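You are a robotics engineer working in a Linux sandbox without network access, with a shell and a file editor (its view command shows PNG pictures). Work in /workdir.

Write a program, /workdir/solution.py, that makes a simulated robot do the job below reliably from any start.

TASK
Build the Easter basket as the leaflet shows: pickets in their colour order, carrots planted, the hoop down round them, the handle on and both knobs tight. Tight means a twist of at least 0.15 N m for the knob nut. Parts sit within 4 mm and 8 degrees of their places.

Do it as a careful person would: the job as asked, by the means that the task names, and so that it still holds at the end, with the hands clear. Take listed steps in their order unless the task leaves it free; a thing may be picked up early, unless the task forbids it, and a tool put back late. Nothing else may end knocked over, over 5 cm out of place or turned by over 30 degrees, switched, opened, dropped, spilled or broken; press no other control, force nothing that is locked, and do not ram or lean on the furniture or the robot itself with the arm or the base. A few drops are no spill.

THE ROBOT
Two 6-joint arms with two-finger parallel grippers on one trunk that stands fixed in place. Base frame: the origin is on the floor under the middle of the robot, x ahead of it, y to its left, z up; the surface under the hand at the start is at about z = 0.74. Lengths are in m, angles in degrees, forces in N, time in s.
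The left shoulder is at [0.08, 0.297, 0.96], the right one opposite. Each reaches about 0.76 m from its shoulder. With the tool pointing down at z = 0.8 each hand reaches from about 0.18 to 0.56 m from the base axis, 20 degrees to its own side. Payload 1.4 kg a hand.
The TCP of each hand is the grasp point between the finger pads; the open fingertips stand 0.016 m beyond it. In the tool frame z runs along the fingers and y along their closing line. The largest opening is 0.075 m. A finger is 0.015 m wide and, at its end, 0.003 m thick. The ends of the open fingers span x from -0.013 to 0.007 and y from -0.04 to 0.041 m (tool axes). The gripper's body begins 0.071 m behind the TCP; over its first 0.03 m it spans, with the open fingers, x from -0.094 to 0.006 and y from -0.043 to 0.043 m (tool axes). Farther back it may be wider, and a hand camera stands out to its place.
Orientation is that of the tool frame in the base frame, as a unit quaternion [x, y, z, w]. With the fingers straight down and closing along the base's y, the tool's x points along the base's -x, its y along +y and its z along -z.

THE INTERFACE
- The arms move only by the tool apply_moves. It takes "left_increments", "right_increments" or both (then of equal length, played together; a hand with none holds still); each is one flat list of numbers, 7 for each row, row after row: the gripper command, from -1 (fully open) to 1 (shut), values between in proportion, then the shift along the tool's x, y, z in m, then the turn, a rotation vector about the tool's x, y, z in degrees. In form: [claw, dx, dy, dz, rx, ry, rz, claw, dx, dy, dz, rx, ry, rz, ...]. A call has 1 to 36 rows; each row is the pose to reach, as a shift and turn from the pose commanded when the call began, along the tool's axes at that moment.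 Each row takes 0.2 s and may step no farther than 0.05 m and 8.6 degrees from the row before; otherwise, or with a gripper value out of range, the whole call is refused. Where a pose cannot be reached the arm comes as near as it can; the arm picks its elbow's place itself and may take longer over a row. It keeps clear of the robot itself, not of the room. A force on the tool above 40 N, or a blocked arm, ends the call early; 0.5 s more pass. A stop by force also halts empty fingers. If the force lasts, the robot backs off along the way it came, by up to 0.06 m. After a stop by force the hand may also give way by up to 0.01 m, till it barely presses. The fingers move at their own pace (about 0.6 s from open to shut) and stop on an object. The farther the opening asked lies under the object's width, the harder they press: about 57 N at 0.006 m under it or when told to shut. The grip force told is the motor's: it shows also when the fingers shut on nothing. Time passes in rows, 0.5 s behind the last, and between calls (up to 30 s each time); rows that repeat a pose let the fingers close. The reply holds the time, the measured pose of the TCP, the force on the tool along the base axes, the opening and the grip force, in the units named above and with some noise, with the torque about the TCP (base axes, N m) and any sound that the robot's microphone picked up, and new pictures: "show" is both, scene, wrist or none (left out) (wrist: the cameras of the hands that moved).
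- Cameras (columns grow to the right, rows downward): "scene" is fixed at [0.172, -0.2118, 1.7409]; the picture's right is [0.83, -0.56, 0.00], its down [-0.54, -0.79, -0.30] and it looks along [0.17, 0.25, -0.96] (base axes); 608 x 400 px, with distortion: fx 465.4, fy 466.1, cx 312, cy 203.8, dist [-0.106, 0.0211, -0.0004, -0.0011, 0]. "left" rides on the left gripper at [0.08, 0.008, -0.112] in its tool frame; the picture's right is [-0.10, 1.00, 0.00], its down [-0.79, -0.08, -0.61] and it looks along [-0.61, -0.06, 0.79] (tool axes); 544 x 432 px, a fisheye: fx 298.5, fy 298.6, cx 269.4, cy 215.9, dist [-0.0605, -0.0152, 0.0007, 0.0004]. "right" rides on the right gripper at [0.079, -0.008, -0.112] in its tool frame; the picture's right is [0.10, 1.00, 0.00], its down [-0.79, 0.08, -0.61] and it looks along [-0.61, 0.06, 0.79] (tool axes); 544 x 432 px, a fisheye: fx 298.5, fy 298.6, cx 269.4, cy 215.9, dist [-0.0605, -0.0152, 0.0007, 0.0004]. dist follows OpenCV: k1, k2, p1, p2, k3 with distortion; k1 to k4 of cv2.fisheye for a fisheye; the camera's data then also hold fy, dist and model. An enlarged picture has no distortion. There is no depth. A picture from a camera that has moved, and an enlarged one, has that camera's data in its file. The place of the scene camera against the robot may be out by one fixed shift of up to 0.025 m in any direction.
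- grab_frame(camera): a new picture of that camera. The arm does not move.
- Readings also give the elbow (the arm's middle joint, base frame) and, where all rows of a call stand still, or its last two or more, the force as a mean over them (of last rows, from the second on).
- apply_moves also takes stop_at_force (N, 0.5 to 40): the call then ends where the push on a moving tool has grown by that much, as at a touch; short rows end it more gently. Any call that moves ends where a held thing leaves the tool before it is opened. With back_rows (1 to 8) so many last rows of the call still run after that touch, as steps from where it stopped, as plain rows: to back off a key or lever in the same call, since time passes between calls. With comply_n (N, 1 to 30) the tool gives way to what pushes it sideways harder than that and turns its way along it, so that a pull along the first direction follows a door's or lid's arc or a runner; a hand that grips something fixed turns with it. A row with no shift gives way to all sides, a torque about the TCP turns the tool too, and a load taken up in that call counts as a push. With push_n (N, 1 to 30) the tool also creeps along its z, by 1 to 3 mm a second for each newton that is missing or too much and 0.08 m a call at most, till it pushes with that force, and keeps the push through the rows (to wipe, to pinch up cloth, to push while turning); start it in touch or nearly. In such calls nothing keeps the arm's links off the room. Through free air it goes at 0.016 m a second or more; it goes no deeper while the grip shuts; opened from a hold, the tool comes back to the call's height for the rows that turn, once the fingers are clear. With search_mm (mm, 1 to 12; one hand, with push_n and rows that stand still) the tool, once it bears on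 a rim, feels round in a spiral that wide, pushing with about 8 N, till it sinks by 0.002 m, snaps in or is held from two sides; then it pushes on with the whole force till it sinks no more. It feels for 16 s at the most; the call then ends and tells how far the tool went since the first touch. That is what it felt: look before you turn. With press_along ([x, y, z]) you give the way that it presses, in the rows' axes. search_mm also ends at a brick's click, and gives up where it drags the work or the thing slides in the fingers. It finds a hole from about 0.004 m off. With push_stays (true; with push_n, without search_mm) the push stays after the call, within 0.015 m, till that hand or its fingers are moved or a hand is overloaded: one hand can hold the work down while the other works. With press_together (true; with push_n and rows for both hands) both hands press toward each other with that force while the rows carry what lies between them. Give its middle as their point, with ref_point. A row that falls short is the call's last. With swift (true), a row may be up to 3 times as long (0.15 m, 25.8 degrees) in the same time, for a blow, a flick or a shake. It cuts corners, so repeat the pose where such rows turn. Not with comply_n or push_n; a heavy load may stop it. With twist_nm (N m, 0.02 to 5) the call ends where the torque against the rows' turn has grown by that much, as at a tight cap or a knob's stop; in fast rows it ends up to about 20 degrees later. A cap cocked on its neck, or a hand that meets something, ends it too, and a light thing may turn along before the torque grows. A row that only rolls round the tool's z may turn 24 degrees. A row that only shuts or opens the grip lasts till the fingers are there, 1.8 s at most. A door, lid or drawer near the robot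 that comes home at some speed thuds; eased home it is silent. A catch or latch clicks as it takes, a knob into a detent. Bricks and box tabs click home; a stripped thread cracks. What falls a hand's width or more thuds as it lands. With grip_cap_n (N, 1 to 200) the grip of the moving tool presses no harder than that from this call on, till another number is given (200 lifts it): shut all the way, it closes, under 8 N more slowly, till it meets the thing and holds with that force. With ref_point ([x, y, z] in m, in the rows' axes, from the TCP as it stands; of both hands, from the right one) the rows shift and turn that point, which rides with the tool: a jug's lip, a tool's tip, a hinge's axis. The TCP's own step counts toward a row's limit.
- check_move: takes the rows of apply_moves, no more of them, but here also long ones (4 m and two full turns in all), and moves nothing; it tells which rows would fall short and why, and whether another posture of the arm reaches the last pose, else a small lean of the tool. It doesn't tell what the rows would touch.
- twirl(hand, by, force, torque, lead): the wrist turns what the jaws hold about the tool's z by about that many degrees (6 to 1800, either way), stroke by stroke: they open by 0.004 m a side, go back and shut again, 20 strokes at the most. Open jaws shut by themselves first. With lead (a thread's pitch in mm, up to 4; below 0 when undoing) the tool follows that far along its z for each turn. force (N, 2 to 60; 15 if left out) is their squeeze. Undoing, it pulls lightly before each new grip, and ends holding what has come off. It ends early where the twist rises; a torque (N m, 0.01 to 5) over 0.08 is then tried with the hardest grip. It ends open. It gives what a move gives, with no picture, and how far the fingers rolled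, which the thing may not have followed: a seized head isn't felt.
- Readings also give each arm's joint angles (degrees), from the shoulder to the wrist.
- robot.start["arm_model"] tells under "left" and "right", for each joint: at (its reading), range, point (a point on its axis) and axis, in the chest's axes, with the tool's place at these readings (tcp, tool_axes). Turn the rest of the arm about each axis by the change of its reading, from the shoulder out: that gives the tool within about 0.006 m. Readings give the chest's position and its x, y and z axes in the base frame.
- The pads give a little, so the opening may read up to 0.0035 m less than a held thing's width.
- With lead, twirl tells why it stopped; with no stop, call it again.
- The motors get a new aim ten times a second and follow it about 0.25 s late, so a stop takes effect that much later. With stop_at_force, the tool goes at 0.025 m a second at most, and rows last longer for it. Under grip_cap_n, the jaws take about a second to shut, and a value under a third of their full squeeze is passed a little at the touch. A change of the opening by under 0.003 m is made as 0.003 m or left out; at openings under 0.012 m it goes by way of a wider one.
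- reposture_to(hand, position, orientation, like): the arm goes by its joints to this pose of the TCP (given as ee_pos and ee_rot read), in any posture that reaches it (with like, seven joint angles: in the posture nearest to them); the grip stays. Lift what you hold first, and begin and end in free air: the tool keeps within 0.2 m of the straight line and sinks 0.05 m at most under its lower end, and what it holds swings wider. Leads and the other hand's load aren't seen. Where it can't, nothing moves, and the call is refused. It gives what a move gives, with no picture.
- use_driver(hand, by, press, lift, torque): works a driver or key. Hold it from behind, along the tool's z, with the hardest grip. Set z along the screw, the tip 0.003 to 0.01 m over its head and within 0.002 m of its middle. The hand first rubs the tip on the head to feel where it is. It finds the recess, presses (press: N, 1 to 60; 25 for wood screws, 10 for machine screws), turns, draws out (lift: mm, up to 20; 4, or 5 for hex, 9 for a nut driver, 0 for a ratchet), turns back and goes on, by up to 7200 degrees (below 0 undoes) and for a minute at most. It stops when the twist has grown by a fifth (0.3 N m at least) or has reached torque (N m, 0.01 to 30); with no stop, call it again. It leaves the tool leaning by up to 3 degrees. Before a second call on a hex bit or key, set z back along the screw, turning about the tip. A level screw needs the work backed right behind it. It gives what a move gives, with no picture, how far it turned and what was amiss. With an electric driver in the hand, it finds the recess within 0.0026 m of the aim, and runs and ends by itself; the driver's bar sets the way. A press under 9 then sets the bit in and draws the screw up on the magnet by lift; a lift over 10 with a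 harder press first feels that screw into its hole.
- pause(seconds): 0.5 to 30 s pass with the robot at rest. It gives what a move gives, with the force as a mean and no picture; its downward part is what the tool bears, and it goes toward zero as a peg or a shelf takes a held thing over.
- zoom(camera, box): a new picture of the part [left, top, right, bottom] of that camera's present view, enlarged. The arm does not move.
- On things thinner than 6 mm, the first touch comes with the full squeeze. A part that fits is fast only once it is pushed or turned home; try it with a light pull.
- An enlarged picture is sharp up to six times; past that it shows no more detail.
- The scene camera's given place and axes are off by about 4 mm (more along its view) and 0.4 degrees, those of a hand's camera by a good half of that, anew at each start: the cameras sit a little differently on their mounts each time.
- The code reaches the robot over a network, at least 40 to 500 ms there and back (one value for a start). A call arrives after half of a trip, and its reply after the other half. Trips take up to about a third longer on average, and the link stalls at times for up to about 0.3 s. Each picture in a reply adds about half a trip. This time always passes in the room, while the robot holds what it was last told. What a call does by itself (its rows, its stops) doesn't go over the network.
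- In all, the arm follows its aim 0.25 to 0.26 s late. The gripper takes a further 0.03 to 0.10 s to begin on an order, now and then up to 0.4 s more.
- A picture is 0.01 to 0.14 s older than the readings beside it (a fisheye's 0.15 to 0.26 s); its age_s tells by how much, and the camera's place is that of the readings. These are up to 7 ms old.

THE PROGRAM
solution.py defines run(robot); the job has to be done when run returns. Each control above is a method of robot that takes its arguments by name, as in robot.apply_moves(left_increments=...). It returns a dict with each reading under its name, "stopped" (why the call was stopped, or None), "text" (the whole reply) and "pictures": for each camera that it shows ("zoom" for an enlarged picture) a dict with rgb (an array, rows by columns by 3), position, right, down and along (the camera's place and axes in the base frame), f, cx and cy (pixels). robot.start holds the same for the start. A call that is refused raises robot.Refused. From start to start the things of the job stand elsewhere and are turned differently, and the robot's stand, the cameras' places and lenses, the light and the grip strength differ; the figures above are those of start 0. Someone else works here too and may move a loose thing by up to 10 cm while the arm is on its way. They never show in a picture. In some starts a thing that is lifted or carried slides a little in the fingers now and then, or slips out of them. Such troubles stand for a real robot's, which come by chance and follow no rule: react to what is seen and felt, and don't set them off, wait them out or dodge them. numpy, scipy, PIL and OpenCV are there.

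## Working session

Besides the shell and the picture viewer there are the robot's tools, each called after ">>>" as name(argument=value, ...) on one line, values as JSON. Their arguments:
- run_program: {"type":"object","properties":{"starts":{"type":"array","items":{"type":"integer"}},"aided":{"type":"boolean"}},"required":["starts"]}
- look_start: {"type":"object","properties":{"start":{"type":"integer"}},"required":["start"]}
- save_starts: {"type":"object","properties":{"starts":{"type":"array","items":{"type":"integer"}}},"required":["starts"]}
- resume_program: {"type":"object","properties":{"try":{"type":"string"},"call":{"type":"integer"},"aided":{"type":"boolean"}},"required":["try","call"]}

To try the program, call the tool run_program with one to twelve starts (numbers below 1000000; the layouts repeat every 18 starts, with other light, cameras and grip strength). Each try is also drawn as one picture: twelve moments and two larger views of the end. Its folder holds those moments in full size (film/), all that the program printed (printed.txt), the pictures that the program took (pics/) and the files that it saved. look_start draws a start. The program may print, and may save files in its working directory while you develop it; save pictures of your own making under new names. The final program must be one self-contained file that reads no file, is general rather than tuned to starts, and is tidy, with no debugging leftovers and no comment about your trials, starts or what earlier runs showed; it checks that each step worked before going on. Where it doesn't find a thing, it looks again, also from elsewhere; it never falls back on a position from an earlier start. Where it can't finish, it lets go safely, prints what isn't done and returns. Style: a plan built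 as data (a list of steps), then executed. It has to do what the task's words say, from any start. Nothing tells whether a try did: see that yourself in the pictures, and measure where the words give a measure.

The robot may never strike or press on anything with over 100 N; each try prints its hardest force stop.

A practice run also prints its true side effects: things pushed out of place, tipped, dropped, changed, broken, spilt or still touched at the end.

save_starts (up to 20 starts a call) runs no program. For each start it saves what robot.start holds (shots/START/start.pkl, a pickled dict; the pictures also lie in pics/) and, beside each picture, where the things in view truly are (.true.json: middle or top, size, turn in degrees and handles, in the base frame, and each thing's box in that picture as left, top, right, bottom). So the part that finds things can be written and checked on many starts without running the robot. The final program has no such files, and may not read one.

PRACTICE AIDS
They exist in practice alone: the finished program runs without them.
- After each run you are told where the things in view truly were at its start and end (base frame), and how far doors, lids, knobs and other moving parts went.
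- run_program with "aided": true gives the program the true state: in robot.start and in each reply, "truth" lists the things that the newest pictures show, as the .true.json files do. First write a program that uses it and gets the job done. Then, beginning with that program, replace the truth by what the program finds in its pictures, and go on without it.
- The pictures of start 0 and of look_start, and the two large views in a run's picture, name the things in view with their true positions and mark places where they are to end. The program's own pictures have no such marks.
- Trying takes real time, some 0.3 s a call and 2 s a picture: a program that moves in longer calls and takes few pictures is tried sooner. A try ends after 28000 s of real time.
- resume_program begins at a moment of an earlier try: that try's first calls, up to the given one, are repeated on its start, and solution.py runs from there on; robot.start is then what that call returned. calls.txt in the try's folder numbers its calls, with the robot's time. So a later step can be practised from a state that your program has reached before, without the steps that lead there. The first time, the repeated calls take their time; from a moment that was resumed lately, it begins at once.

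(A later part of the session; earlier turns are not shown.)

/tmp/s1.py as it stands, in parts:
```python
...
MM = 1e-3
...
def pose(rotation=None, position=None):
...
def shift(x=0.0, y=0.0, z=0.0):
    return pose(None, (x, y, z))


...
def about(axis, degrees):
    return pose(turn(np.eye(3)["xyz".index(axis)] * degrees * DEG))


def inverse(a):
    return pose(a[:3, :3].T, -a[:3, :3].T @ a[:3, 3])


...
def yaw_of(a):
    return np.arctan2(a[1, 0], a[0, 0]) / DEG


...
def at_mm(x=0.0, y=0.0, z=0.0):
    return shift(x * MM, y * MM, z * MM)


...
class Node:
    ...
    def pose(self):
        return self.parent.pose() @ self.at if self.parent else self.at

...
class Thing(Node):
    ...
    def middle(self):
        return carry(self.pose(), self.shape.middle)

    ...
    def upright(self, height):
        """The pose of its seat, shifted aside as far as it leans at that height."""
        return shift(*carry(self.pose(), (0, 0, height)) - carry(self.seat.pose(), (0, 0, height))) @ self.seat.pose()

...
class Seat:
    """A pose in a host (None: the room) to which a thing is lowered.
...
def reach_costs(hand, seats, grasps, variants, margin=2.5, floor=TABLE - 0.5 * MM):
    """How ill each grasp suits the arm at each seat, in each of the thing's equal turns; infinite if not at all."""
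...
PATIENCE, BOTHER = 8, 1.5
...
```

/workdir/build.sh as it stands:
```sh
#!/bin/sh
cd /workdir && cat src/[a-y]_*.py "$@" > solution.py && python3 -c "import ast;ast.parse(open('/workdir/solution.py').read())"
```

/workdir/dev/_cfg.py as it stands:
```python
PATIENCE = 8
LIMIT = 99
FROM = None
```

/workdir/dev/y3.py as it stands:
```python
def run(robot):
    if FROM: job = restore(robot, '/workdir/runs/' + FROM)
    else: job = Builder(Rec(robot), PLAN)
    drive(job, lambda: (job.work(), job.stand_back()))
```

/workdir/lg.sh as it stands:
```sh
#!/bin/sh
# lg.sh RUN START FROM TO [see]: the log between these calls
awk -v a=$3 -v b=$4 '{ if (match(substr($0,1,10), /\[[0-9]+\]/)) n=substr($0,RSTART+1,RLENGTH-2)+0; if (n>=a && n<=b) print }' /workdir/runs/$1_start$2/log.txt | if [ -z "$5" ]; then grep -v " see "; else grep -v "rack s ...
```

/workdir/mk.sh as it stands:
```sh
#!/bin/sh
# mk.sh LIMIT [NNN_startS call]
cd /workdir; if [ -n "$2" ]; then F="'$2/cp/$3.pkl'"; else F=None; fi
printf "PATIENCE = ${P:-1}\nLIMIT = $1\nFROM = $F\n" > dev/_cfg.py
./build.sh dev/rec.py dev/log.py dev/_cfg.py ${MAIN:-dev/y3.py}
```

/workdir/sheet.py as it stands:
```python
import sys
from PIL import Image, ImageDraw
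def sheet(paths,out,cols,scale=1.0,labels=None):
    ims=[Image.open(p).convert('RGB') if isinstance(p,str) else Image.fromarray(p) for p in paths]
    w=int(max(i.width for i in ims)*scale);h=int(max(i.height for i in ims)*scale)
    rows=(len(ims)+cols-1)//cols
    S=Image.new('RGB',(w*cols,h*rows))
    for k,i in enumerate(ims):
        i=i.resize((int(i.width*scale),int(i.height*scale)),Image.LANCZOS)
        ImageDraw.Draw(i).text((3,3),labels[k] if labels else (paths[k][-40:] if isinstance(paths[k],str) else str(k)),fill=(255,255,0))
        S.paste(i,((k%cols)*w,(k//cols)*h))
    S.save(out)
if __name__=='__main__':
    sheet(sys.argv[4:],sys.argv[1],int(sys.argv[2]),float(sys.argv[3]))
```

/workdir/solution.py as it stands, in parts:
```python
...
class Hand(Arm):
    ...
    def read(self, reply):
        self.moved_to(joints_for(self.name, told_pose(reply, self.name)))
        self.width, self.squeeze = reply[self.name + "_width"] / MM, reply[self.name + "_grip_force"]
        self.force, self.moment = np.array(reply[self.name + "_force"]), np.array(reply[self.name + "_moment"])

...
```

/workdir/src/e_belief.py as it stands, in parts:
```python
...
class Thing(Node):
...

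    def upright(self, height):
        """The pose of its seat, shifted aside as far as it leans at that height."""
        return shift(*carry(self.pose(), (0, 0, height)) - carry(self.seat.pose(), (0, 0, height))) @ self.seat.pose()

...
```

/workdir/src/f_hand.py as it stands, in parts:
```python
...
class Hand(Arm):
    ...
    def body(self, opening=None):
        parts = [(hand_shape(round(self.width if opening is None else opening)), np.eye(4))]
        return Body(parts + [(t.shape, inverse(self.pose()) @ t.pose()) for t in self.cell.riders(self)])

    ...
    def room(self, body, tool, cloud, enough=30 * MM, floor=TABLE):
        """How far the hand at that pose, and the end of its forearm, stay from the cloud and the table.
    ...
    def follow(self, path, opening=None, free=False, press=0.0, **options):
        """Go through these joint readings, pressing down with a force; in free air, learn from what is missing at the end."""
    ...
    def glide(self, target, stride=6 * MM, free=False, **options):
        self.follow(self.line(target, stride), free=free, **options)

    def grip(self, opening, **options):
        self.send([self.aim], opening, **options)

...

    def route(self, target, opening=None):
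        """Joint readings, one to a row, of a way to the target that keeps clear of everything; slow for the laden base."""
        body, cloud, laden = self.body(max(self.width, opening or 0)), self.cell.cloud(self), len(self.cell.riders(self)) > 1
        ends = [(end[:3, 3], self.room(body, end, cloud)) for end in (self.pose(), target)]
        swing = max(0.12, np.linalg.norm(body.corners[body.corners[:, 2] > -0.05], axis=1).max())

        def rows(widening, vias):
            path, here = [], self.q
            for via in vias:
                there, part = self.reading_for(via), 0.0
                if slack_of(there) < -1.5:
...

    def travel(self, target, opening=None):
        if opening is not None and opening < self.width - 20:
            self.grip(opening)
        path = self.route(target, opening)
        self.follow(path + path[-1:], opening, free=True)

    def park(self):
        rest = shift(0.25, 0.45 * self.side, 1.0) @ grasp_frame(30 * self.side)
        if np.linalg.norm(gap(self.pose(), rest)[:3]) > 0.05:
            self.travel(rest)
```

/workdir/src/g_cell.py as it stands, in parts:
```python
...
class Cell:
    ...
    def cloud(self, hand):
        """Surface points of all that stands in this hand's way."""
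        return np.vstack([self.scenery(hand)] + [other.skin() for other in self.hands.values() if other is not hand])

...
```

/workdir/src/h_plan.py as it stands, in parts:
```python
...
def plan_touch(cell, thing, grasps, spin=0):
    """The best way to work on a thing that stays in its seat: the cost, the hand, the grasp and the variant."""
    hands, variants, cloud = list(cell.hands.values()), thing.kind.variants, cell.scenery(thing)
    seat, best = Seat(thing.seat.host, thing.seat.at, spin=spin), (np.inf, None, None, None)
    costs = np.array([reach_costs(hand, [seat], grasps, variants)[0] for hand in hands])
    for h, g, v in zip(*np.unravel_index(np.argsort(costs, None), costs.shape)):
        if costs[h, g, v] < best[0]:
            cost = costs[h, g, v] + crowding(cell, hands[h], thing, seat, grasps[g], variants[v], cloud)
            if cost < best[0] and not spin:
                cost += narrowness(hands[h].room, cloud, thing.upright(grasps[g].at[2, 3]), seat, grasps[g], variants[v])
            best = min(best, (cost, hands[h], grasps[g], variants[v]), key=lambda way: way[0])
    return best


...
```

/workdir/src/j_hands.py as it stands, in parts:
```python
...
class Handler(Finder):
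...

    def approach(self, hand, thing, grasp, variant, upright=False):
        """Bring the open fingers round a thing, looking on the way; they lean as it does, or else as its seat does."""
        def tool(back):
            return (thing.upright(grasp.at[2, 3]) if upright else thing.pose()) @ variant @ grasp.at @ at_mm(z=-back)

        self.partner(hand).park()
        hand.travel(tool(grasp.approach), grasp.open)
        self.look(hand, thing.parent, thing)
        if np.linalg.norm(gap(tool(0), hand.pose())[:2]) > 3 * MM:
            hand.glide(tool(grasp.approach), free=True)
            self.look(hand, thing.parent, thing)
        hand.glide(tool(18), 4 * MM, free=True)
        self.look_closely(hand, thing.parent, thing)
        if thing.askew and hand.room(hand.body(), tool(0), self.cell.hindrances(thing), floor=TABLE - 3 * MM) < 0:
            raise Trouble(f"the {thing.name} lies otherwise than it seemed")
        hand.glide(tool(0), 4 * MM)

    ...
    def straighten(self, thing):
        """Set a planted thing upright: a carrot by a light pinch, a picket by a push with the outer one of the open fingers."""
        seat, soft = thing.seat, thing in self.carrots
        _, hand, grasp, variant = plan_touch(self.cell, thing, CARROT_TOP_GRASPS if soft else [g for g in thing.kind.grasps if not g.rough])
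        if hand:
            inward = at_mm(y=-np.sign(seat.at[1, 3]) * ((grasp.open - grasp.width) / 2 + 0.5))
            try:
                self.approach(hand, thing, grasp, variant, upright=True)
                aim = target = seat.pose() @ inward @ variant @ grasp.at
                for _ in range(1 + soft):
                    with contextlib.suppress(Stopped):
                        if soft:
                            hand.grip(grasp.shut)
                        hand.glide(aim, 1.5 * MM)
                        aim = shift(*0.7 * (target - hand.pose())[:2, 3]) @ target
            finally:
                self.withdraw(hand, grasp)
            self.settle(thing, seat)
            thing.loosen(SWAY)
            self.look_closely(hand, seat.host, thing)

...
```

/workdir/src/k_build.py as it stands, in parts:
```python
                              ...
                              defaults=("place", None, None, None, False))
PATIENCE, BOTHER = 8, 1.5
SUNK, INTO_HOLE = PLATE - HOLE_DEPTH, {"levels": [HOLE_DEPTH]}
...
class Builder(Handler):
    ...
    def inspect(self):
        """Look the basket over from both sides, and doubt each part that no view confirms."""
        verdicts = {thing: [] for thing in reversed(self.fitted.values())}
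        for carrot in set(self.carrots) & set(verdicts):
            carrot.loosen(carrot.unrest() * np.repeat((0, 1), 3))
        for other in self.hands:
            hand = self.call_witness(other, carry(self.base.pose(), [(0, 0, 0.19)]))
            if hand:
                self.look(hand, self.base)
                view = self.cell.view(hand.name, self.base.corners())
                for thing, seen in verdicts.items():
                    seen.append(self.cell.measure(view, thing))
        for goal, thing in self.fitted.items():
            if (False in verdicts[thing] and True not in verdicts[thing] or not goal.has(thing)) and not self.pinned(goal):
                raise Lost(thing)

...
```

```bash
cd /workdir && ./lg.sh 072 2045 345 461 see | grep "base share\|carrot share\|travel\|==\|Trying" | cut -c1-130 | head -100
```

```text
 [348] see r base share 0.85/0.86 n 326 moved [-0.6 -0.1 -0.2 -0.4 0.3 0.2]
== LOWER right base None [0.432 -0.016 0.74]
[354] t636 r travel [0.51 -0.018 0.879] err [-0.2 0.6 -0.4 0.3 -0. -0.4] F [-5.9 -2. -4.3] w 9.7 50.8
 [355] see r base share 0.89/0.90 n 327 moved [-0.2 0.2 -0.1 0.1 0.1 0.1]
 [360] see r base share 0.96/0.97 n 363 moved [0.8 1.9 -0. -0.2 -0.1 0.6]
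== INSPECT
[361] t647 r travel [0.338 -0.063 0.992] err [0.5 -1.1 -1. 0. 0.3 -0.] F [4.1 2.4 1.4] w 74.5 0.0
 [362] see r base share 0.89/0.93 n 205 moved [-1. 1.7 -0.1 0. 0.3 -0.4]
 [363] see r carrot share 0.89/0.94 n 70 moved [0.9 -0. -0.5 2.7 -3.7 0.]
 [363] see r carrot share 0.92/0.92 n 60 moved [-1.2 1. -1.5 1.4 4.7 -0.]
 [363] see r carrot share 0.90/0.90 n 56 moved [1. -0. -1.2 0.8 -4.3 0.]
[364] t651 l travel [0.35 0.111 1.005] err [0.3 0.5 0.4 0. 0.1 -0.2] F [1.5 1.4 1.6] w 74.8 0.0
 [365] see l base share 0.94/0.96 n 290 moved [-0.3 1.4 -0.3 0.3 0.2 0.2]
 [366] see l carrot share 0.94/0.94 n 90 moved [-0.6 -0.9 1.7 -2.1 0.5 -0.]
 [366] see l carrot share 0.92/0.93 n 92 moved [0.6 -0.3 2.4 0.9 -1.6 -0.]
 [366] see l carrot share 0.96/0.96 n 90 moved [-1. -1.6 1.6 -2.2 1.2 -0.]
== TAKE left pink picket tilt 40 rough [0.593 0.16 0.746]
[367] t656 r travel [0.25 -0.45 1.] err [-0.1 -0.6 0.3 0.1 -0. -0.2] F [-2.1 1.8 -2.4] w 74.5 0.1
[369] t660 l travel [0.56 0.156 0.845] err [-0.9 -1.3 -0.2 0.3 -0.1 0.] F [-5.5 1.3 1.1] w 38.9 0.1
 [370] see l base share 1.00/1.00 n 24 moved [-0.8 0.2 0.4 0.1 0. 0.1]
== LOWER left pink picket base [0.48 0.025 0.746]
[379] t673 l travel [0.48 0.031 0.841] err [2.6 0.5 1.9 -0.4 -0.2 0.3] F [0.4 0. 1.4] w 24.0 50.6
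 [380] see l base share 0.91/0.92 n 405 moved [1. -1.2 -0.2 -0. 0. 0.]
== NO WITNESS
 [382] see l base share 0.99/0.99 n 113 moved [0.1 -0.5 0.8 0.1 -0.1 0.1]
 [388] see l base share 0.91/0.92 n 364 moved [-0.1 -0.4 0.5 0. 0.4 -0.3]
== TAKE left yellow picket tilt 10 [0.463 0.142 0.746]
[389] t685 l travel [0.462 0.15 0.866] err [0.3 -1.7 -1.1 0.2 -0.2 0.3] F [1.9 -0.5 -1.1] w 19.1 0.0
 [390] see l base share 0.98/0.98 n 165 moved [-0.4 -0.5 -0.2 -0. -0. 0.2]
 [392] see l base share 0.98/0.98 n 175 moved [1.6 -0.5 0.3 0. -0.1 -0.]
== LOWER left yellow picket base [0.448 0.025 0.747]
[401] t700 l travel [0.447 0.025 0.858] err [-0.8 1.9 -0.4 -0. 0.5 0.2] F [-4.5 3. -0.8] w 4.0 51.3
 [402] see l base share 0.98/0.99 n 219 moved [-0.7 0.7 -0.1 0.3 -0. -0.2]
== NO WITNESS
 [404] see l base share 0.98/0.98 n 66 moved [-0.3 -0.3 0.3 -0. 0.1 0.1]
 [410] see l base share 0.97/0.99 n 197 moved [-0.1 0.7 0.7 0.3 0. -0.]
== TAKE left blue picket tilt 10 [0.499 0.2 0.746]
[411] t714 l travel [0.498 0.208 0.866] err [-0. -0.4 1.7 -0.2 -0.2 0.2] F [-0.6 0. 1.5] w 19.1 0.0
 [412] see l base share 0.96/0.97 n 201 moved [0.3 -0.3 -0.3 -0. 0.1 -0.1]
== LOWER left blue picket base [0.417 0.025 0.747]
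[421] t730 l travel [0.416 0.025 0.857] err [0.6 1.1 -0.6 0. 0.1 -0.1] F [1. -0.9 1.3] w 4.2 50.8
 [422] see l base share 0.93/0.95 n 227 moved [-1.9 -1.3 -0.2 0.1 0.3 0.3]
== NO WITNESS
 [424] see l base share 0.97/0.99 n 66 moved [1.7 1.6 0. 0.1 0.1 -0.3]
 [430] see l base share 0.90/0.91 n 217 moved [-2.5 -0.1 0. 0. 0.4 0.3]
== TAKE left lilac picket tilt 45 [0.585 0.212 0.746]
[431] t745 l travel [0.581 0.241 0.852] err [-1.1 -2.8 -3.2 0.9 0.1 0.1] F [3.7 1.2 0.2] w 19.2 0.1
 [432] see l base share 0.82/0.83 n 381 moved [1.9 -1. -0.8 -0.1 0. -0.3]
 [432] see l base share 0.82/0.83 n 382 moved [2.1 -1.8 -0.6 -0.1 0. 0.2]
 [434] see l base share 0.85/0.86 n 374 moved [-4.5 -0.7 -0.9 -0. 0.1 0.2]
== RIGHT lilac picket [0.1 0.3 -0.1 2.1 -0.4]
Trying again: out of reach.
== LOWER left lilac picket base [0.39 0.027 0.747]
[442] t762 l travel [0.386 0.027 0.854] err [0.6 1.6 0.6 -0.1 0. -0.1] F [-1.9 2. -0.1] w 4.2 51.4
 [443] see l base share 0.93/0.96 n 282 moved [2.9 4.1 -0.3 0.3 0. -0.3]
== NO WITNESS
 [445] see l base share 0.95/0.95 n 91 moved [1. 1.6 0.6 -0.1 0.2 -0.1]
 [451] see l base share 0.98/0.98 n 233 moved [-0.1 0.4 0.6 0.3 0. -0.]
== INSPECT
[452] t776 r travel [0.398 -0.118 0.993] err [-0.8 -1.6 0.7 -0.1 0.1 0.4] F [1.3 -0.8 -0.9] w 74.5 0.0
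 [453] see r base share 0.94/0.95 n 215 moved [0.5 -0.9 -0.4 -0.2 -0.1 0.1]
 [454] see r carrot share 0.79/0.79 n 48 moved [-0.3 0.6 -0.8 6. 2.5 0.]
 [454] see r carrot share 0.82/0.82 n 48 moved [-0.3 0.7 -1.2 6.5 2.4 -0.1]
 [454] see r carrot share 0.95/0.95 n 56 moved [-1.1 -0.2 -0.9 -6.7 3.2 0.]
 [454] see r carrot share 0.95/0.95 n 52 moved [-0.5 0.8 -0.7 6.1 0.7 -0.]
[459] t784 l travel [0.387 0.044 1.024] err [2.9 -0.2 -1.1 0.6 0.4 -0.] F [-0.1 -1.8 -0.8] w 75.0 0.1
 [460] see l base share 0.64/0.75 n 257 moved [7.2 2.9 -0.1 0.2 -0.7 -0.]
 [460] see l base share 0.92/0.93 n 275 moved [5.9 12.5 0.3 0.4 0.1 7.5]
 [461] see l carrot share 0.27/0.40 n 71 moved [2.9 1.8 1. -1.4 -1.2 -0.1]
 [461] see l carrot share 0.97/0.97 n 76 moved [-0.8 -0.6 0. -10.5 1.9 -0.2]
 [461] see l carrot share 0.74/0.91 n 68 moved [-1.2 -2.4 1.1 -0.8 -0.4 0.1]
 [461] see l carrot share 0.95/0.95 n 76 moved [0.2 0. 0.1 9.3 -5.2 0.1]
 [461] see l carrot share 0.15/0.25 n 75 moved [5.5 3.9 0.8 2.6 -4.8 -0.2]
 [461] see l carrot share 0.97/0.97 n 76 moved [-1.2 -0.9 0. -11.1 6.8 -0.1]
Trying again: the carrot is not where it was.
== LOCATE carrot [0.464 -0.033 0.798]
```

View /workdir/runs/072_start2045/film.png

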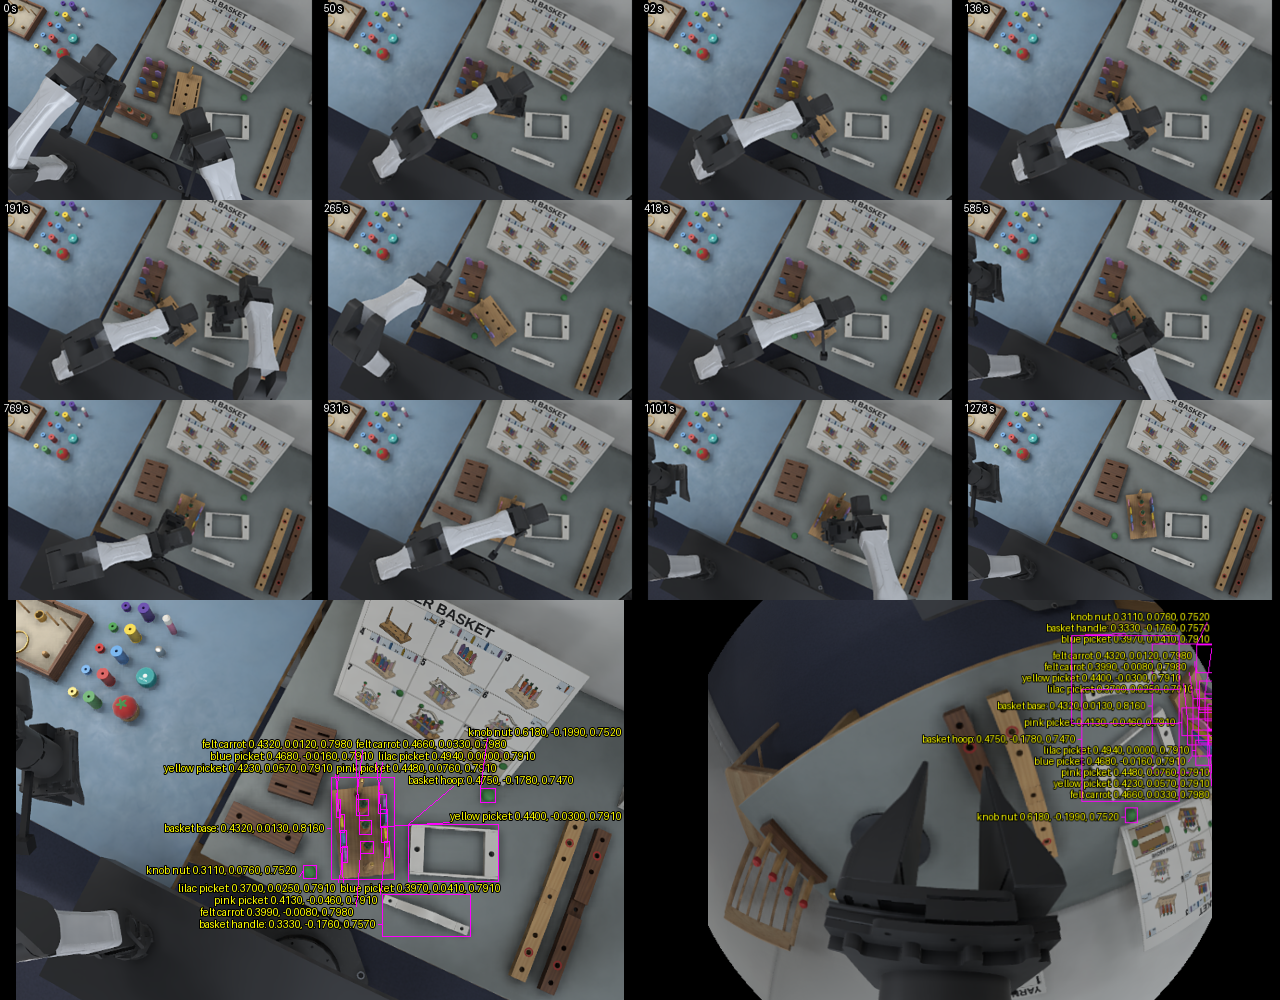

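```bash
cd /workdir && ls runs/072_start2045/ov | tr '\n' ' ' | cut -c600-1100; python3 sheet.py v/a.png 3 0.62 runs/072_start2045/ov/{430,434,443,451,453,460}.jpg; ./lg.sh 072 2045 431 444 | cut -c1-130
```

```text
 194.jpg 197.jpg 198.jpg 200.jpg 203.jpg 204.jpg 209.jpg 212.jpg 213.jpg 217.jpg 220.jpg 221.jpg 226.jpg 229.jpg 230.jpg 237.jpg 240.jpg 242.jpg 244.jpg 247.jpg 248.jpg 250.jpg 253.jpg 254.jpg 259.jpg 262.jpg 263.jpg 270.jpg 273.jpg 275.jpg 277.jpg 280.jpg 281.jpg 283.jpg 286.jpg 287.jpg 294.jpg 296.jpg 297.jpg 299.jpg 300.jpg 301.jpg 302.jpg 304.jpg 305.jpg 307.jpg 308.jpg 312.jpg 314.jpg 316.jpg 319.jpg 320.jpg 323.jpg 326.jpg 327.jpg 334.jpg 338.jpg 340.jpg 342.jpg 344.jpg 348.jpg 355.jpg 360.
[431] t745 l travel [0.581 0.241 0.852] err [-1.1 -2.8 -3.2 0.9 0.1 0.1] F [3.7 1.2 0.2] w 19.2 0.1
[433] t746 l glide z110.5 err [0. -0.9 -2.1 0.2 0.2 0.1] F [-1.1 -0.5 0.9] w 19.2 0.1
[435] t748 l glide z98.9 err [1.9 -0.6 0.4 -0.3 0.1 0.2] F [-1.1 -0.3 1.] w 19.2 0.1
[437] t750 l glide z86.7 err [1.1 0.9 0.2 -0.1 0.3 0.] F [-3.9 -1. 1.5] w 19.2 0.1
[439] t751 l glide z86.7 err [-6.2 -0.7 -8.9 1.4 0.1 -1.3] F [-3.7 0.2 0.8] w 19.2 0.0
[440] t752 l grip 0 F [-1. -0.3 0.9] w 4.2 50.6
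== RIGHT lilac picket [0.1 0.3 -0.1 2.1 -0.4]
[441] t753 l glide z85.1 err [5.2 0.3 4.9 -1.1 -0.1 1.7] F [2.8 1.1 -1.3] w 4.2 51.2
Trying again: out of reach.
CHECKPOINT 441 fitted 10 real 887
== LOWER left lilac picket base [0.39 0.027 0.747]
[442] t762 l travel [0.386 0.027 0.854] err [0.6 1.6 0.6 -0.1 0. -0.1] F [-1.9 2. -0.1] w 4.2 51.4
== NO WITNESS
[444] t764 l glide z110.9 err [0. -0.8 0.2 -0.1 -0. 0.2] F [-0.9 2.3 0.3] w 4.2 51.6
```

View /workdir/v/a.png

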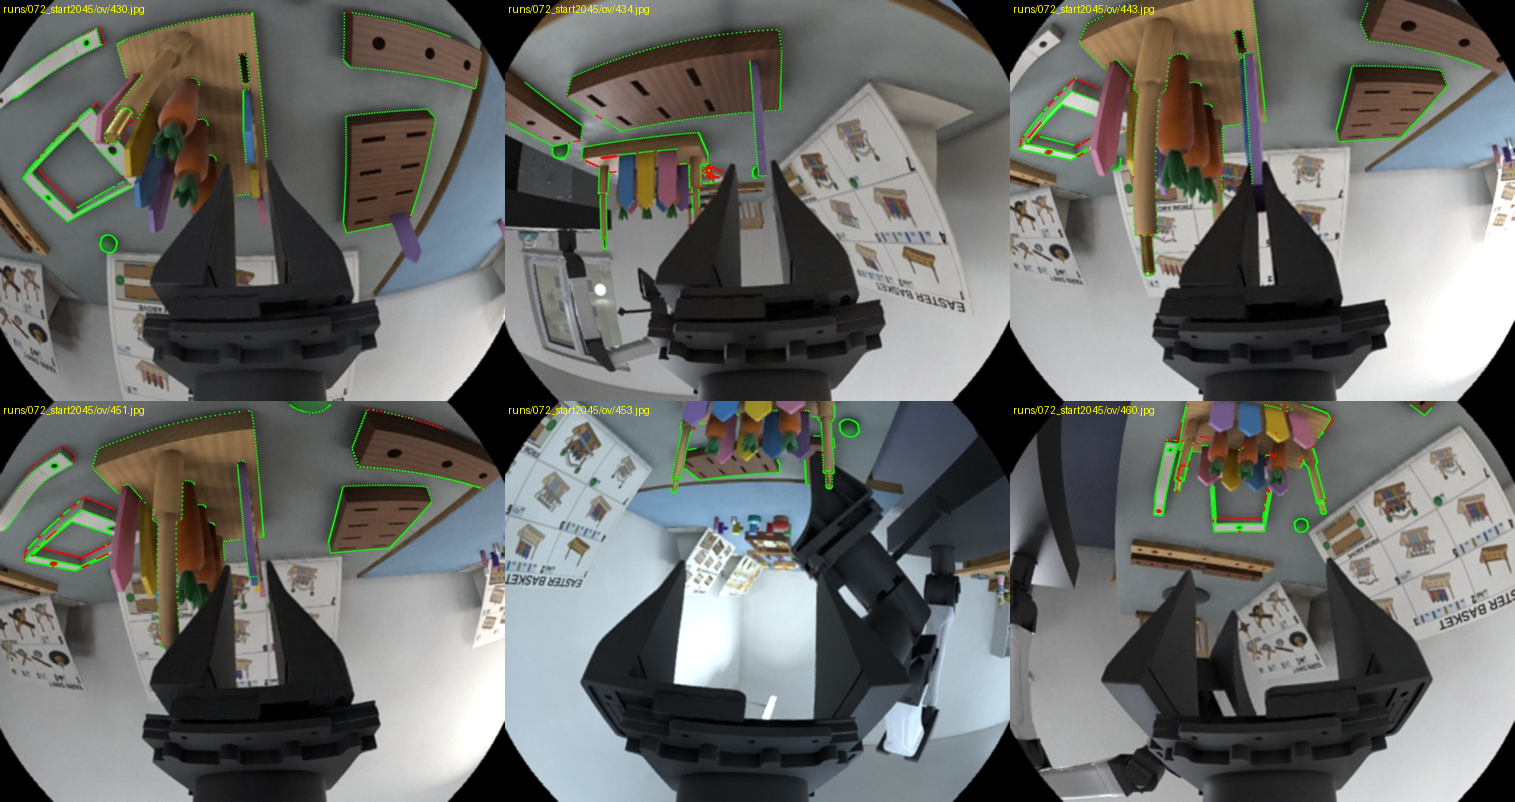

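```bash
cd /workdir && cat src/i_job.py; sed -n 20,62p src/b_parts.py
```

```text
# ---------------------------------------------------------------- the work

class Lost(Trouble):
    """A thing is not where it was believed to be."""

    def __init__(self, thing):
        super().__init__(f"the {thing.name} is not where it was")
        thing.found = False


SEATED = doubt((0.4, 0.4, 0.4), (1.5, 1.5, 1.0))
LOOKOUTS = ((0.30, 0.23, 0, -5), (0.30, 0.04, -15, -5), (0.42, 0.12, -10, 12))
SPARE_LOOKOUTS = ((0.36, 0.30, -60, 10), (0.34, -0.02, 30, 10), (0.45, 0.2, -90, 20), (0.27, 0.12, -70, 0))
KIT_AREA = (np.linalg.norm(AREA, axis=-1) < 0.7) & (abs(AREA[..., 1] + 0.04) < 0.42)
SUPPORT = {True: 1, None: 0, False: -1}


class Finder:
    """Finds the things of the kit, at first and whenever one has got away."""

    def __init__(self, robot):
        self.cell = cell = Cell(robot)
        self.hands = list(cell.hands.values())
        self.loose = [cell.add(kind) for kind in ("base", "picket rack", "carrot rack", "hoop", "handle", "knob nut", "knob nut")]
        self.base, self.picket_rack, self.carrot_rack = self.loose[:3]
        self.pickets = [cell.add(colour + " picket") for colour in COLOURS * 2]
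        self.carrots = [cell.add("carrot") for _ in RACK_HOLES]
        self.rack_slots = [Seat(self.picket_rack, at, [12.7]) for at in RACK_SLOTS]
        self.rack_holes = [Seat(self.carrot_rack, at, [12.7]) for at in RACK_HOLES]
        self.goals = []
        for thing, seat in zip(self.pickets + self.carrots, self.rack_slots + self.rack_holes):
            self.settle(thing, seat)

    @staticmethod
    def settle(thing, seat, offset=np.eye(4)):
        thing.put(seat.host, seat.at @ offset, SEATED)
        thing.seat = seat

    def partner(self, hand):
        return self.hands[hand is self.hands[0]]

    def rise(self, hand):
        """Straight up, till the hand and what it holds are above the whole kit."""
        low = carry(hand.pose(), hand.body().corners)[:, 2].min()
        for height in np.diff(np.linspace(0, max(TABLE + 0.2 - low, 0), 3)):
            if height > 5 * MM:
                hand.glide(hand.raised(hand.pose(), height), 12 * MM)

    def scene_views(self, middles, size):
        for hand in self.hands:
            self.rise(hand)
            hand.park()
        for middle in middles:
            yield self.cell.view("scene", np.r_[middle[:2], TABLE] + ring(size / 2, 0))

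    def lookout_views(self, lookouts, hands, high=False):
        for hand in hands:
            for x, y, yaw, tilt in lookouts:
                tool = shift(x, y * hand.side, 0.97) @ grasp_frame(yaw * hand.side, tilt)
                try:
                    hand.travel(hand.raised(tool, 0.07 * bool(high or hand.held())), None if hand.held() else 75)
                except Trouble:
                    continue
                yield self.wide_view(hand)
            hand.park()

    def wide_view(self, hand):
        view = self.cell.view(hand.name)
        if not hand.held():
            self.cell.measure_fingers(view)
        return view

    def take_in(self, view, support):
        """Look for the loose things that are still missing; for the others, count whether a hand's view bears them out."""
        for thing in sorted(self.loose, key=lambda t: not t.found):
            if thing.found:
                support[thing] += SUPPORT[self.cell.measure(view, thing)] * (view.camera != "scene")
            elif self.cell.spot(view, thing, KIT_AREA, thing.kind.rests[:1]):
                support[thing] = 0
            for rider in self.cell.riders(thing):
                rider.found = thing.found

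    def sort_pickets(self, view, colours):
        """Add what a view shows of each colour over each slot of the rack. Returns the least of it for any picket's slot."""
        back = inverse(self.cell.cameras[view.camera].pose())
        tops = np.array([carry(back @ seat.pose(), block((-6, 0, 6), (0,), (68, 74, 80)) * MM) for seat in self.rack_slots])
        colours += [(sampled(view.painted(c), view.project(tops)) * view.shows(tops)).mean(1) for c in COLOURS * 2]
        colours *= self.picket_rack.found
        rows, slots = linear_sum_assignment(-colours)
        for picket, slot in zip(self.pickets, slots):
            self.settle(picket, self.rack_slots[slot])
        return colours[rows, slots].min()

    def survey(self):
        """Find everything, and let both arms learn their errors from it."""
        colours, support, sorting = np.zeros((8, 8)), collections.Counter(), 0.0
        usual = self.scene_views([(0.42, y) for y in (0.15, -0.03, -0.21)], 0.5), self.lookout_views(LOOKOUTS, self.hands[::-1])
        for views in (itertools.chain(*usual), self.lookout_views(SPARE_LOOKOUTS, self.hands)):
            for view in views:
                self.take_in(view, support)
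                sorting = self.sort_pickets(view, colours)
            for thing in self.loose:
                thing.found &= support[thing] >= 0
            missing = [thing.name for thing in self.loose if not thing.found]
            if not missing and sorting > 0.7:
                break
        if missing:
            raise Trouble("not found: " + ", ".join(missing))
        self.cell.note_ground(*self.loose)

    def free_seats(self, thing):
        """The empty slots or holes that the thing would go into."""
        family = next((group for group in (self.pickets, self.carrots) if thing in group), [thing])
        seats = self.rack_slots if thing in self.pickets else self.rack_holes if thing in self.carrots else []
        seats = seats + [goal for goal in self.goals if goal.kind in [t.kind for t in family]]
        return [seat for seat in seats if self.occupant(seat) in (None, thing)]

    def occupant(self, seat):
        return next((thing for thing in self.cell.things if thing.seat is seat), None)

    def near_views(self, point):
        for hand in self.hands:
            if np.linalg.norm((hand.pose()[:3, 3] - point)[:2]) < 0.25:
                self.rise(hand)
                yield self.wide_view(hand)

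    def views_of(self, thing, middle):
        """Two slanting views from close by."""
        x, y = middle[0], abs(middle[1])
        lookouts = [(np.clip(x - 0.06, 0.27, 0.5), y - 0.06 * side, 45 * side, 0) for side in (-1, 1)]
        return self.lookout_views(lookouts, [self.hands[int(middle[1] < 0)]], high=thing.shape.size > SMALL)

    def search(self, thing, last):
        """Look for a thing on the table and in the seats, from one place after another, till a second view bears it out."""
        distance, hands = np.linalg.norm(AREA - last[:2], axis=-1), sorted(self.hands, key=lambda hand: -hand.side * last[1])
        views = self.near_views(last), self.scene_views([last], 0.36), self.lookout_views(LOOKOUTS + SPARE_LOOKOUTS, hands)
        for k, view in enumerate(itertools.chain(*views)):
            self.measure_rest(view, thing)
            verdict = thing.found and self.cell.measure(view, thing)
            if verdict:
                break
            if verdict is False:
                thing.found, allowed = False, distance < 0.15 + 0.04 * k + 0.3 * thing.fallen
                self.cell.spot(view, thing, allowed, thing.kind.rests, self.free_seats(thing))
        return thing.found

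    def trace(self, thing, last):
        """Find a thing that may have fallen onto others, however it lies, from several views together."""
        cell, poll = self.cell, Poll(thing.kind, self.cell.floor(thing))
        views, aim = itertools.chain(self.near_views(last), self.scene_views([last], 0.6)), None
        for _ in range(4):
            for view in views:
                self.measure_rest(view, thing)
                poll.add(view, cell.cameras[view.camera].pose(), cell.votes(view, thing))
            at, share = poll.winner()
            thing.put(None, at, np.zeros((6, 6)))
            thing.found = share > 0.2
            last = thing.middle() if thing.found else last
            if aim is not None and np.linalg.norm(last - aim) < 0.05:
                break
            views, aim = self.views_of(thing, last), last
        if not thing.found:
            return False
        thing.found, flat = False, thing.kind.laid_down(at)
        seats = [seat for seat in self.free_seats(thing) if np.linalg.norm((seat.pose()[:3, 3] - last)[:2]) < 0.03]
        if abs(carry(flat, thing.shape.corners) - thing.corners()).max() < 8 * MM:
            thing.put(None, flat, doubt_at(pose(flat[:3, :3]), (3, 3, 0.2), (0.05, 0.05, 4)))
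            thing.found = bool(cell.measure(view, thing) or thing.shape.size < SMALL)
        elif not (cell.spot(view, thing, 0 * KIT_AREA, (), seats) and poll.gathered(thing.pose()) > 0.9 * poll.gathered(at)):
            thing.put(None, at, doubt_at(shift(*-thing.shape.middle), 2, 4))
            thing.askew = thing.found = bool(cell.measure(view, thing) or thing.shape.size < SMALL)
            thing.fallen |= thing.askew
        return thing.found

    def locate(self, thing):
        """Find a thing again that is not where it was."""
        last, ways = thing.middle(), [self.search] + [self.trace] * (thing not in self.loose[:3])
        thing.put(None, thing.pose(), np.zeros((6, 6)))
        if not any(way(thing, last) for way in ways[::-1 if thing.fallen and thing.shape.size < SMALL else 1]):
            raise Trouble(f"the {thing.name} is nowhere to be seen")
        thing.false_alarms += np.linalg.norm(thing.middle() - last) < 5 * MM
        if not thing.seat and not thing.askew:
            self.cell.note_ground(thing)

    def measure_rest(self, view, *known):
        """Measure all that stands on the table, but for these things."""
        for thing in self.loose:
            if thing.found and thing.parent is None and thing not in known:
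                self.cell.measure(view, thing)

    def call_witness(self, worker, marks, keep_out=np.zeros((0, 3))):
        """Bring the idle hand to where its camera sees the marks from another side; None if there is no such place."""
        hand = self.partner(worker)
        if hand.held():
            return None
        middle, cloud, options = marks.mean(0), np.vstack([self.cell.cloud(hand), keep_out]), []
        things = cKDTree(self.cell.cloud(worker))
        first = unit((middle - self.cell.cameras[worker.name].pose()[:3, 3]) * (1, 1, 0))
        for yaw, dip, distance in itertools.product(range(0, 360, 15), (15, 25, 35, 45), (0.25, 0.3, 0.35, 0.42)):
            sight = (about("z", yaw) @ about("y", dip))[:3, 0]
            eye, frame = middle - distance * sight, grasp_frame(yaw, 68 - dip)
            tool = shift(*eye) @ frame @ shift(*-self.cell.mounts[hand.name][:3, 3])
            options.append((abs(sight @ first) + dip / 80 + 2 * distance, eye, tool))
        slack = hand.slack(np.array([tool for _, _, tool in options]))
        for _, eye, tool in sorted(itertools.compress(options, slack > 4), key=lambda option: option[0]):
            rays = np.linspace(marks + (eye - marks) * 0.12, middle + (eye - middle) * 0.5, 30).reshape(-1, 3)
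            if (hand.room(open_hand(75), tool, cloud, 50 * MM) > 45 * MM and things.query(rays)[0].min() > 12 * MM
                    and worker.room(open_hand(round(worker.width)), worker.pose(), rays) > 5 * MM):
                with contextlib.suppress(Trouble):
                    hand.travel(tool, 75)
                    return hand
        return None

    def look(self, hand, *things, marks=None):
        """Measure things with a hand's camera, enlarged on the marks if there are any. Raises if one is gone."""
        things, seen = [thing for thing in things if thing], [None]
        if marks is not None:
            view = self.cell.view(hand.name, marks)
            seen = [self.cell.measure(view, thing) for thing in things]
        if marks is None or False in seen:
            view = self.wide_view(hand)
            seen = [self.cell.measure(view, thing) for thing in things]
            self.measure_rest(view, *things)
        if False in seen:
            raise Lost(things[seen.index(False)])
        return all(seen)


def base_shape():
    plate = Solid("wood", block((-92, 92), (-54, 54), (0, PLATE)))
    solids = [plate]
    for x in (-POST_X, POST_X):
        solids += [Solid("wood", lathe(((8.5, PLATE), (8.5, SHOULDER)), x)),
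                   Solid("wood", lathe(((5.15, SHOULDER), (5.15, POST_TOP - 0.4)), x)),
                   Solid("brass", lathe(((2.9, POST_TOP), (2.9, STUD_TOP - 1.5), (1.8, STUD_TOP)), x))]
    holes = [(plate, rectangle(x, y, PLATE, 25.8, 5.7)) for x in SLOT_X for y in (-ROW_Y, ROW_Y)]
    return Shape(solids, holes + [(plate, ring(6, PLATE, x, n=16)) for x in HOLE_X])


def picket_shape(colour):
    outline = ((-12.5, 0), (12.5, 0), (12.5, 77.3), (0, PICKET_LENGTH), (-12.5, 77.3))
    return Shape([Solid(colour, extruded(outline, -2.5, 2.5))], spacing=1.5 * MM, glossy=True)


def hoop_shape():
    ends = [Solid("white", block((s * 64.2, s * 92), (-47, 47), (0, 14))) for s in (-1, 1)]
    rails = [Solid("white", block((-92, 92), (s * 47, s * 51.5), (0, 14))) for s in (-1, 1)]
    return Shape(ends + rails, [(end, ring(5.9, 14, s * POST_X)) for end, s in zip(ends, (-1, 1))])


def handle_shape():
    ends = [Solid("white", block((s * 64, s * 92), (-9, 9), (0, HANDLE_FOOT))) for s in (-1, 1)]
    xs = np.linspace(-64, 64, 17)
    zs = 26 * np.cos(xs / 64 * np.pi / 2) ** 2
    arch = [Solid("white", extruded(((a, c), (b, d), (a, c + HANDLE_FOOT), (b, d + HANDLE_FOOT)), -9, 9))
            for a, b, c, d in zip(xs, xs[1:], zs, zs[1:])]
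    return Shape(ends + arch, [(end, ring(3.65, HANDLE_FOOT, s * POST_X)) for end, s in zip(ends, (-1, 1))])


def nut_shape():
    profile = ((9.3, 0), (13.5, 4.6), (13.5, 15.7), (9.75, 21), (4, 23))
    return Shape([Solid("green", lathe(profile, n=32))], spacing=1.5 * MM)


@functools.lru_cache(maxsize=None)
def carrot_shape(opening=None):
    """The felt carrot; fingers at that opening (mm) flatten it along its y."""
    flat = (1, np.clip((opening + 1.7) / 24, 0.4, 1) if opening else 1, 1)
    root = Solid("carrot", lathe(((4.85, 12), (7.35, 26), (9.2, 38), (11.5, 63), (11.5, 74.3), (8.6, 80.5))) * flat)
```

```bash
cd /workdir && python3 - <<'E'
import sys; sys.path.insert(0,'dev'); from ed import sub
sub('f', '''    def travel(self, target, opening=None):
        if opening is not None and opening < self.width - 20:
            self.grip(opening)
        path = self.route(target, opening)
        self.follow(path + path[-1:], opening, free=True)
''', '''    def travel(self, target, opening=None):
        """Go to a pose by a free way. The fingers open meanwhile, or at its end if they lack the room at its start."""
        opening = self.opening if opening is None else opening
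        if opening < self.opening - 20:
            self.grip(opening)
        cramped = opening > self.opening and self.room(self.body(opening), self.pose(), self.cell.cloud(self)) < 10 * MM
        meanwhile = self.opening if cramped else opening
        path = self.route(target, meanwhile)
        self.follow(path + path[-1:], meanwhile, free=True)
        if cramped:
            self.grip(opening)
''')
sub('f', '''    def route(self, target, opening=None):''', '''    def route(self, target, opening):''')
sub('f', '''self.body(max(self.width, opening or 0))''', '''self.body(max(self.width, opening))''')
sub('e', '''    def upright(self, height):
        """The pose of its seat, shifted aside as far as it leans at that height."""
        return''', '''    def leaning(self, height):
        """The pose of its seat, moved with its lean: tilted for a round thing, else shifted as far as it leans at that height."""
        if self.kind.round:
            return self.pose() @ about("z", -yaw_of(inverse(self.seat.pose()) @ self.pose()))
        return''')
sub('h', '''    costs = np.array([reach_costs(hand, [seat], grasps, variants)[0] for hand in hands])
''', '''    seats = [seat] if spin else [seat, Seat(None, thing.leaning(grasps[0].at[2, 3]), lift=0)]
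    costs = np.array([reach_costs(hand, seats, grasps, variants).max(0) for hand in hands])
''')
sub('h', "thing.upright(grasps[g].at[2, 3])", "thing.leaning(grasps[g].at[2, 3])")
sub('j', '''    def approach(self, hand, thing, grasp, variant, upright=False):
        """Bring the open fingers round a thing, looking on the way; they lean as it does, or else as its seat does."""
        def tool(back):
            return (thing.upright(grasp.at[2, 3]) if upright else thing.pose()) @ variant @ grasp.at @ at_mm(z=-back)
''', '''    def approach(self, hand, thing, grasp, variant, by_seat=False):
        """Bring the open fingers round a thing, looking on the way; they are turned as it is, or else as its seat is."""
        def tool(back):
            return (thing.leaning(grasp.at[2, 3]) if by_seat else thing.pose()) @ variant @ grasp.at @ at_mm(z=-back)
''')
sub('j', '''                self.approach(hand, thing, grasp, variant, upright=True)
                aim = target = seat.pose() @ inward @ variant @ grasp.at
                for _ in range(1 + soft):
                    with contextlib.suppress(Stopped):
                        if soft:
                            hand.grip(grasp.shut)
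                        hand.glide(aim, 1.5 * MM)
                        aim = shift(*0.7 * (target - hand.pose())[:2, 3]) @ target
''', '''                self.approach(hand, thing, grasp, variant, by_seat=True)
                aim = target = seat.pose() @ inward @ variant @ grasp.at
                for _ in range(1 + 2 * soft):
                    with contextlib.suppress(Stopped):
                        if soft:
                            hand.grip(grasp.shut)
                        hand.glide(aim, 1.5 * MM)
                        missing = (target - hand.pose())[:2, 3]
                        if np.linalg.norm(missing) < 1.2 * MM:
                            break
                        aim = shift(*0.7 * missing) @ aim
''')
sub('k', '''        for other in self.hands:
            hand = self.call_witness''', '''        for other in sorted(self.hands, key=lambda hand: -np.linalg.norm(hand.pose()[:3, 3] - self.base.middle())):
            hand = self.call_witness''')
sub('k', "PATIENCE, BOTHER = 8, 1.5", "PATIENCE, BOTHER = 12, 1.5")
E
grep -n "upright(\|\.route(\|upright=" src/*.py dev/log.py; ./lg.sh 072 2046 185 300 | grep -v "glide\|grip " | cut -c1-130 | head -50
```

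```text
src/f_hand.py:244:        path = self.route(target, meanwhile)
FITTED ('carrot', array([0.1, -0. , -0. , 1.1, -0.]))
CHECKPOINT 187 fitted 5 real 427
== TAKE right carrot tilt 10 [0.312 -0.008 0.746]
[188] t319 l travel [0.25 0.45 1.] err [1.7 -0.8 2.1 0.2 -0.5 0.1] F [1.4 -0.3 -0.2] w 74.9 0.0
[189] t326 r travel [0.303 -0.001 0.88] err [0.6 0.3 -0.7 -0. 0.1 0.3] F [-0.7 -0.9 0.7] w 32.4 0.1
== LOWER right carrot base [0.417 -0.084 0.747]
[200] t343 r travel [0.417 -0.084 0.852] err [-1. 1.9 0.1 0. -0.3 0.1] F [0.1 -0.1 1.8] w 12.5 22.4
[202] t347 l travel [0.226 0.017 0.95] err [2.2 -0.6 2.5 0.4 -0.1 -0.1] F [1. -1.6 1.1] w 74.9 0.0
 [206] apply_moves stopped in row 5 (right hand): the held thing left the tool; the commanded pose is now the measured one stopped
Trying again: the right arm stopped: stopped in row 5 (right hand): the held thing left the tool; the commanded pose is now the me
== LOCATE carrot [0.417 -0.084 0.807]
[215] t366 l travel [0.25 0.45 1.] err [7.7 -1.1 3.6 -1. 0.2 0.5] F [-0.3 -0.8 1.] w 74.9 0.0
[216] t369 r travel [0.25 -0.45 1.] err [0.4 0.4 -0.3 -0.2 -0.1 -0.2] F [2.3 -1.6 0.2] w 32.4 0.0
[218] t378 r travel [0.312 -0.096 0.97] err [-0.8 -0. 0.1 -0.4 -0.4 -0.1] F [-2.1 -1.8 -1.2] w 74.9 0.0
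[220] t382 r travel [0.312 0.024 0.97] err [1. -2.3 0. 0.1 0. -0.2] F [-2.3 -3.4 -1.6] w 74.9 0.0
[222] t386 r travel [0.25 -0.45 1.] err [0.5 -1.2 -0.3 0.6 -0.1 -0.2] F [3.3 -1. 1.6] w 74.9 0.0
 found at [0.371 -0.035 0.768] lean 87 askew low 17.4
CHECKPOINT 222 fitted 5 real 503
== DIG carrot
== TAKE right carrot tilt 50 [0.41 -0.069 0.765]
[224] t405 r travel [0.331 -0.015 0.803] err [-0.3 -1.5 -0.9 0.4 0.2 0.1] F [0.4 0.5 1.6] w 32.4 0.1
== LOWER right carrot carrot rack [0.307 -0.064 0.747]
[234] t424 r travel [0.307 -0.072 0.85] err [-3.1 -0.4 -2.2 0.6 -0.3 0.4] F [-0.4 0.1 0.9] w 12.9 22.0
[236] t432 l travel [0.379 0.078 0.91] err [2.3 -1.7 -2.3 0.8 0.1 -0.] F [1.4 0.5 -0.4] w 74.9 0.0
 miss [1.7 -2.1 0.5 0.4 0.]
CHECKPOINT 247 fitted 5 real 558
== TAKE right carrot tilt 10 [0.307 -0.063 0.747]
[248] t456 l travel [0.25 0.45 1.] err [8. -0.8 2.5 -0.9 0.3 0.7] F [2.5 0.3 0.8] w 74.9 0.0
[250] t466 r travel [0.306 -0.074 0.88] err [-0.3 0.4 0.1 -0.2 -0.2 0.2] F [0.3 0.2 0.7] w 31.6 0.1
== LOWER right carrot base [0.419 -0.085 0.747]
[260] t484 r travel [0.419 -0.084 0.852] err [-0.9 2.8 1. -0.1 -0. -0.2] F [1.9 1.2 1.7] w 12.9 22.0
[262] t488 l travel [0.228 0.017 0.95] err [-0.4 -1.7 1.3 0.5 1. 0.3] F [1.2 -1.2 0.1] w 74.9 0.1
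 miss [-0.5 -0. 0.2 0.2 -0.]
FITTED ('carrot', array([-0.1, -0. , 0. , 1.4, 0.]))
== INSPECT
[273] t505 r travel [0.371 -0.209 0.992] err [0.7 0.2 -0.2 0.1 0.2 0.4] F [2.8 0.3 1.4] w 74.9 0.1
[276] t507 l travel [0.316 -0.02 1.005] err [1. -1.6 -0.1 0.4 0.6 0.] F [0.4 -1.2 -0.2] w 74.9 0.2
 worst [0.2 0.2 0.6 2.3 1.1] carrots [np.float64(2.3), np.float64(1.8)] 
CHECKPOINT 278 fitted 6 real 624
== TAKE right carrot tilt 20 [0.321 0.049 0.747]
[279] t519 l travel [0.25 0.45 1.] err [5.1 -0.7 1.8 -0.9 0.2 0.5] F [-1.8 -1.5 -1.4] w 74.9 0.0
[281] t523 r travel [0.324 0.027 0.877] err [0.5 -0.5 1. 0.2 -0.2 0.3] F [-2.1 -2.2 -0.5] w 32.4 0.0
== LOWER right carrot base [0.43 -0.123 0.747]
[293] t546 r travel [0.429 -0.12 0.85] err [-1.6 2.3 -1.7 0.2 0.6 -0.] F [1.2 -0.5 1.1] w 12.9 22.4
== NO WITNESS
 miss [-0.9 0. -1.4 0.1 -0.]
```

```bash
cd /workdir && P=12 ./mk.sh 12 072_start2045 441 && python3 -c "import ast;ast.parse(open('solution.py').read())"
```

```text
(no output)
```

>>> resume_program(try="072_start2045", call=441)

```text
start 2045: the program ran to its end; ended at 994 s after 119 calls; force stops 0; side effects: none; picture: runs/073_start2045/film.png
truly, at the start (base frame, m): basket base middle [0.522, 0.031, 0.816], turned -166.0 degrees; pink picket middle [0.533, 0.219, 0.791], turned -82.0 degrees; yellow picket middle [0.497, 0.162, 0.791], turned -82.0 degrees; blue picket middle [0.446, 0.206, 0.791], turned -82.0 degrees; lilac picket middle [0.577, 0.226, 0.791], turned -82.0 degrees; lilac picket middle [0.541, 0.168, 0.791], turned -82.0 degrees; blue picket middle [0.49, 0.213, 0.791], turned -82.0 degrees; yellow picket middle [0.454, 0.155, 0.791], turned -82.0 degrees; pink picket middle [0.585, 0.174, 0.791], turned -82.0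 degrees; felt carrot middle [0.355, 0.256, 0.798], turned -90.0 degrees; felt carrot middle [0.355, 0.2, 0.798], turned -90.0 degrees; felt carrot middle [0.355, 0.144, 0.798], turned -90.0 degrees; basket hoop middle [0.475, -0.178, 0.747], turned 111.0 degrees; basket handle middle [0.333, -0.176, 0.757], turned 94.0 degrees; knob nut middle [0.618, -0.199, 0.752], turned 157.0 degrees; knob nut middle [0.311, 0.076, 0.752], turned -144.0 degrees
truly, at the end (base frame, m): basket base middle [0.426, -0.03, 0.816], turned -5.0 degrees; pink picket middle [0.376, -0.068, 0.791], turned -5.0 degrees; yellow picket middle [0.407, -0.069, 0.791], turned -5.0 degrees; blue picket middle [0.438, -0.074, 0.791], turned -5.0 degrees; lilac picket middle [0.383, 0.017, 0.791], turned -5.0 degrees; lilac picket middle [0.469, -0.077, 0.791], turned -5.0 degrees; blue picket middle [0.414, 0.014, 0.791], turned -5.0 degrees; yellow picket middle [0.445, 0.009, 0.791], turned -5.0 degrees; pink picket middle [0.476, 0.009, 0.791], turned 175.0 degrees; felt carrot middle [0.466, -0.033, 0.798], turned 24.0 degrees; felt carrot middle [0.386, -0.026, 0.798], turned -65.0 degrees; felt carrot middle [0.426, -0.03, 0.798], turned 176.0 degrees; basket hoop middle [0.427, -0.03, 0.811], turned 175.0 degrees; basket handle middle [0.333, -0.176, 0.757], turned 94.0 degrees; knob nut middle [0.618, -0.199, 0.752], turned 157.0 degrees; knob nut middle [0.311, 0.076, 0.752], turned -144.0 degrees
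fitted 12 calls 560 real 363 busy 289
```

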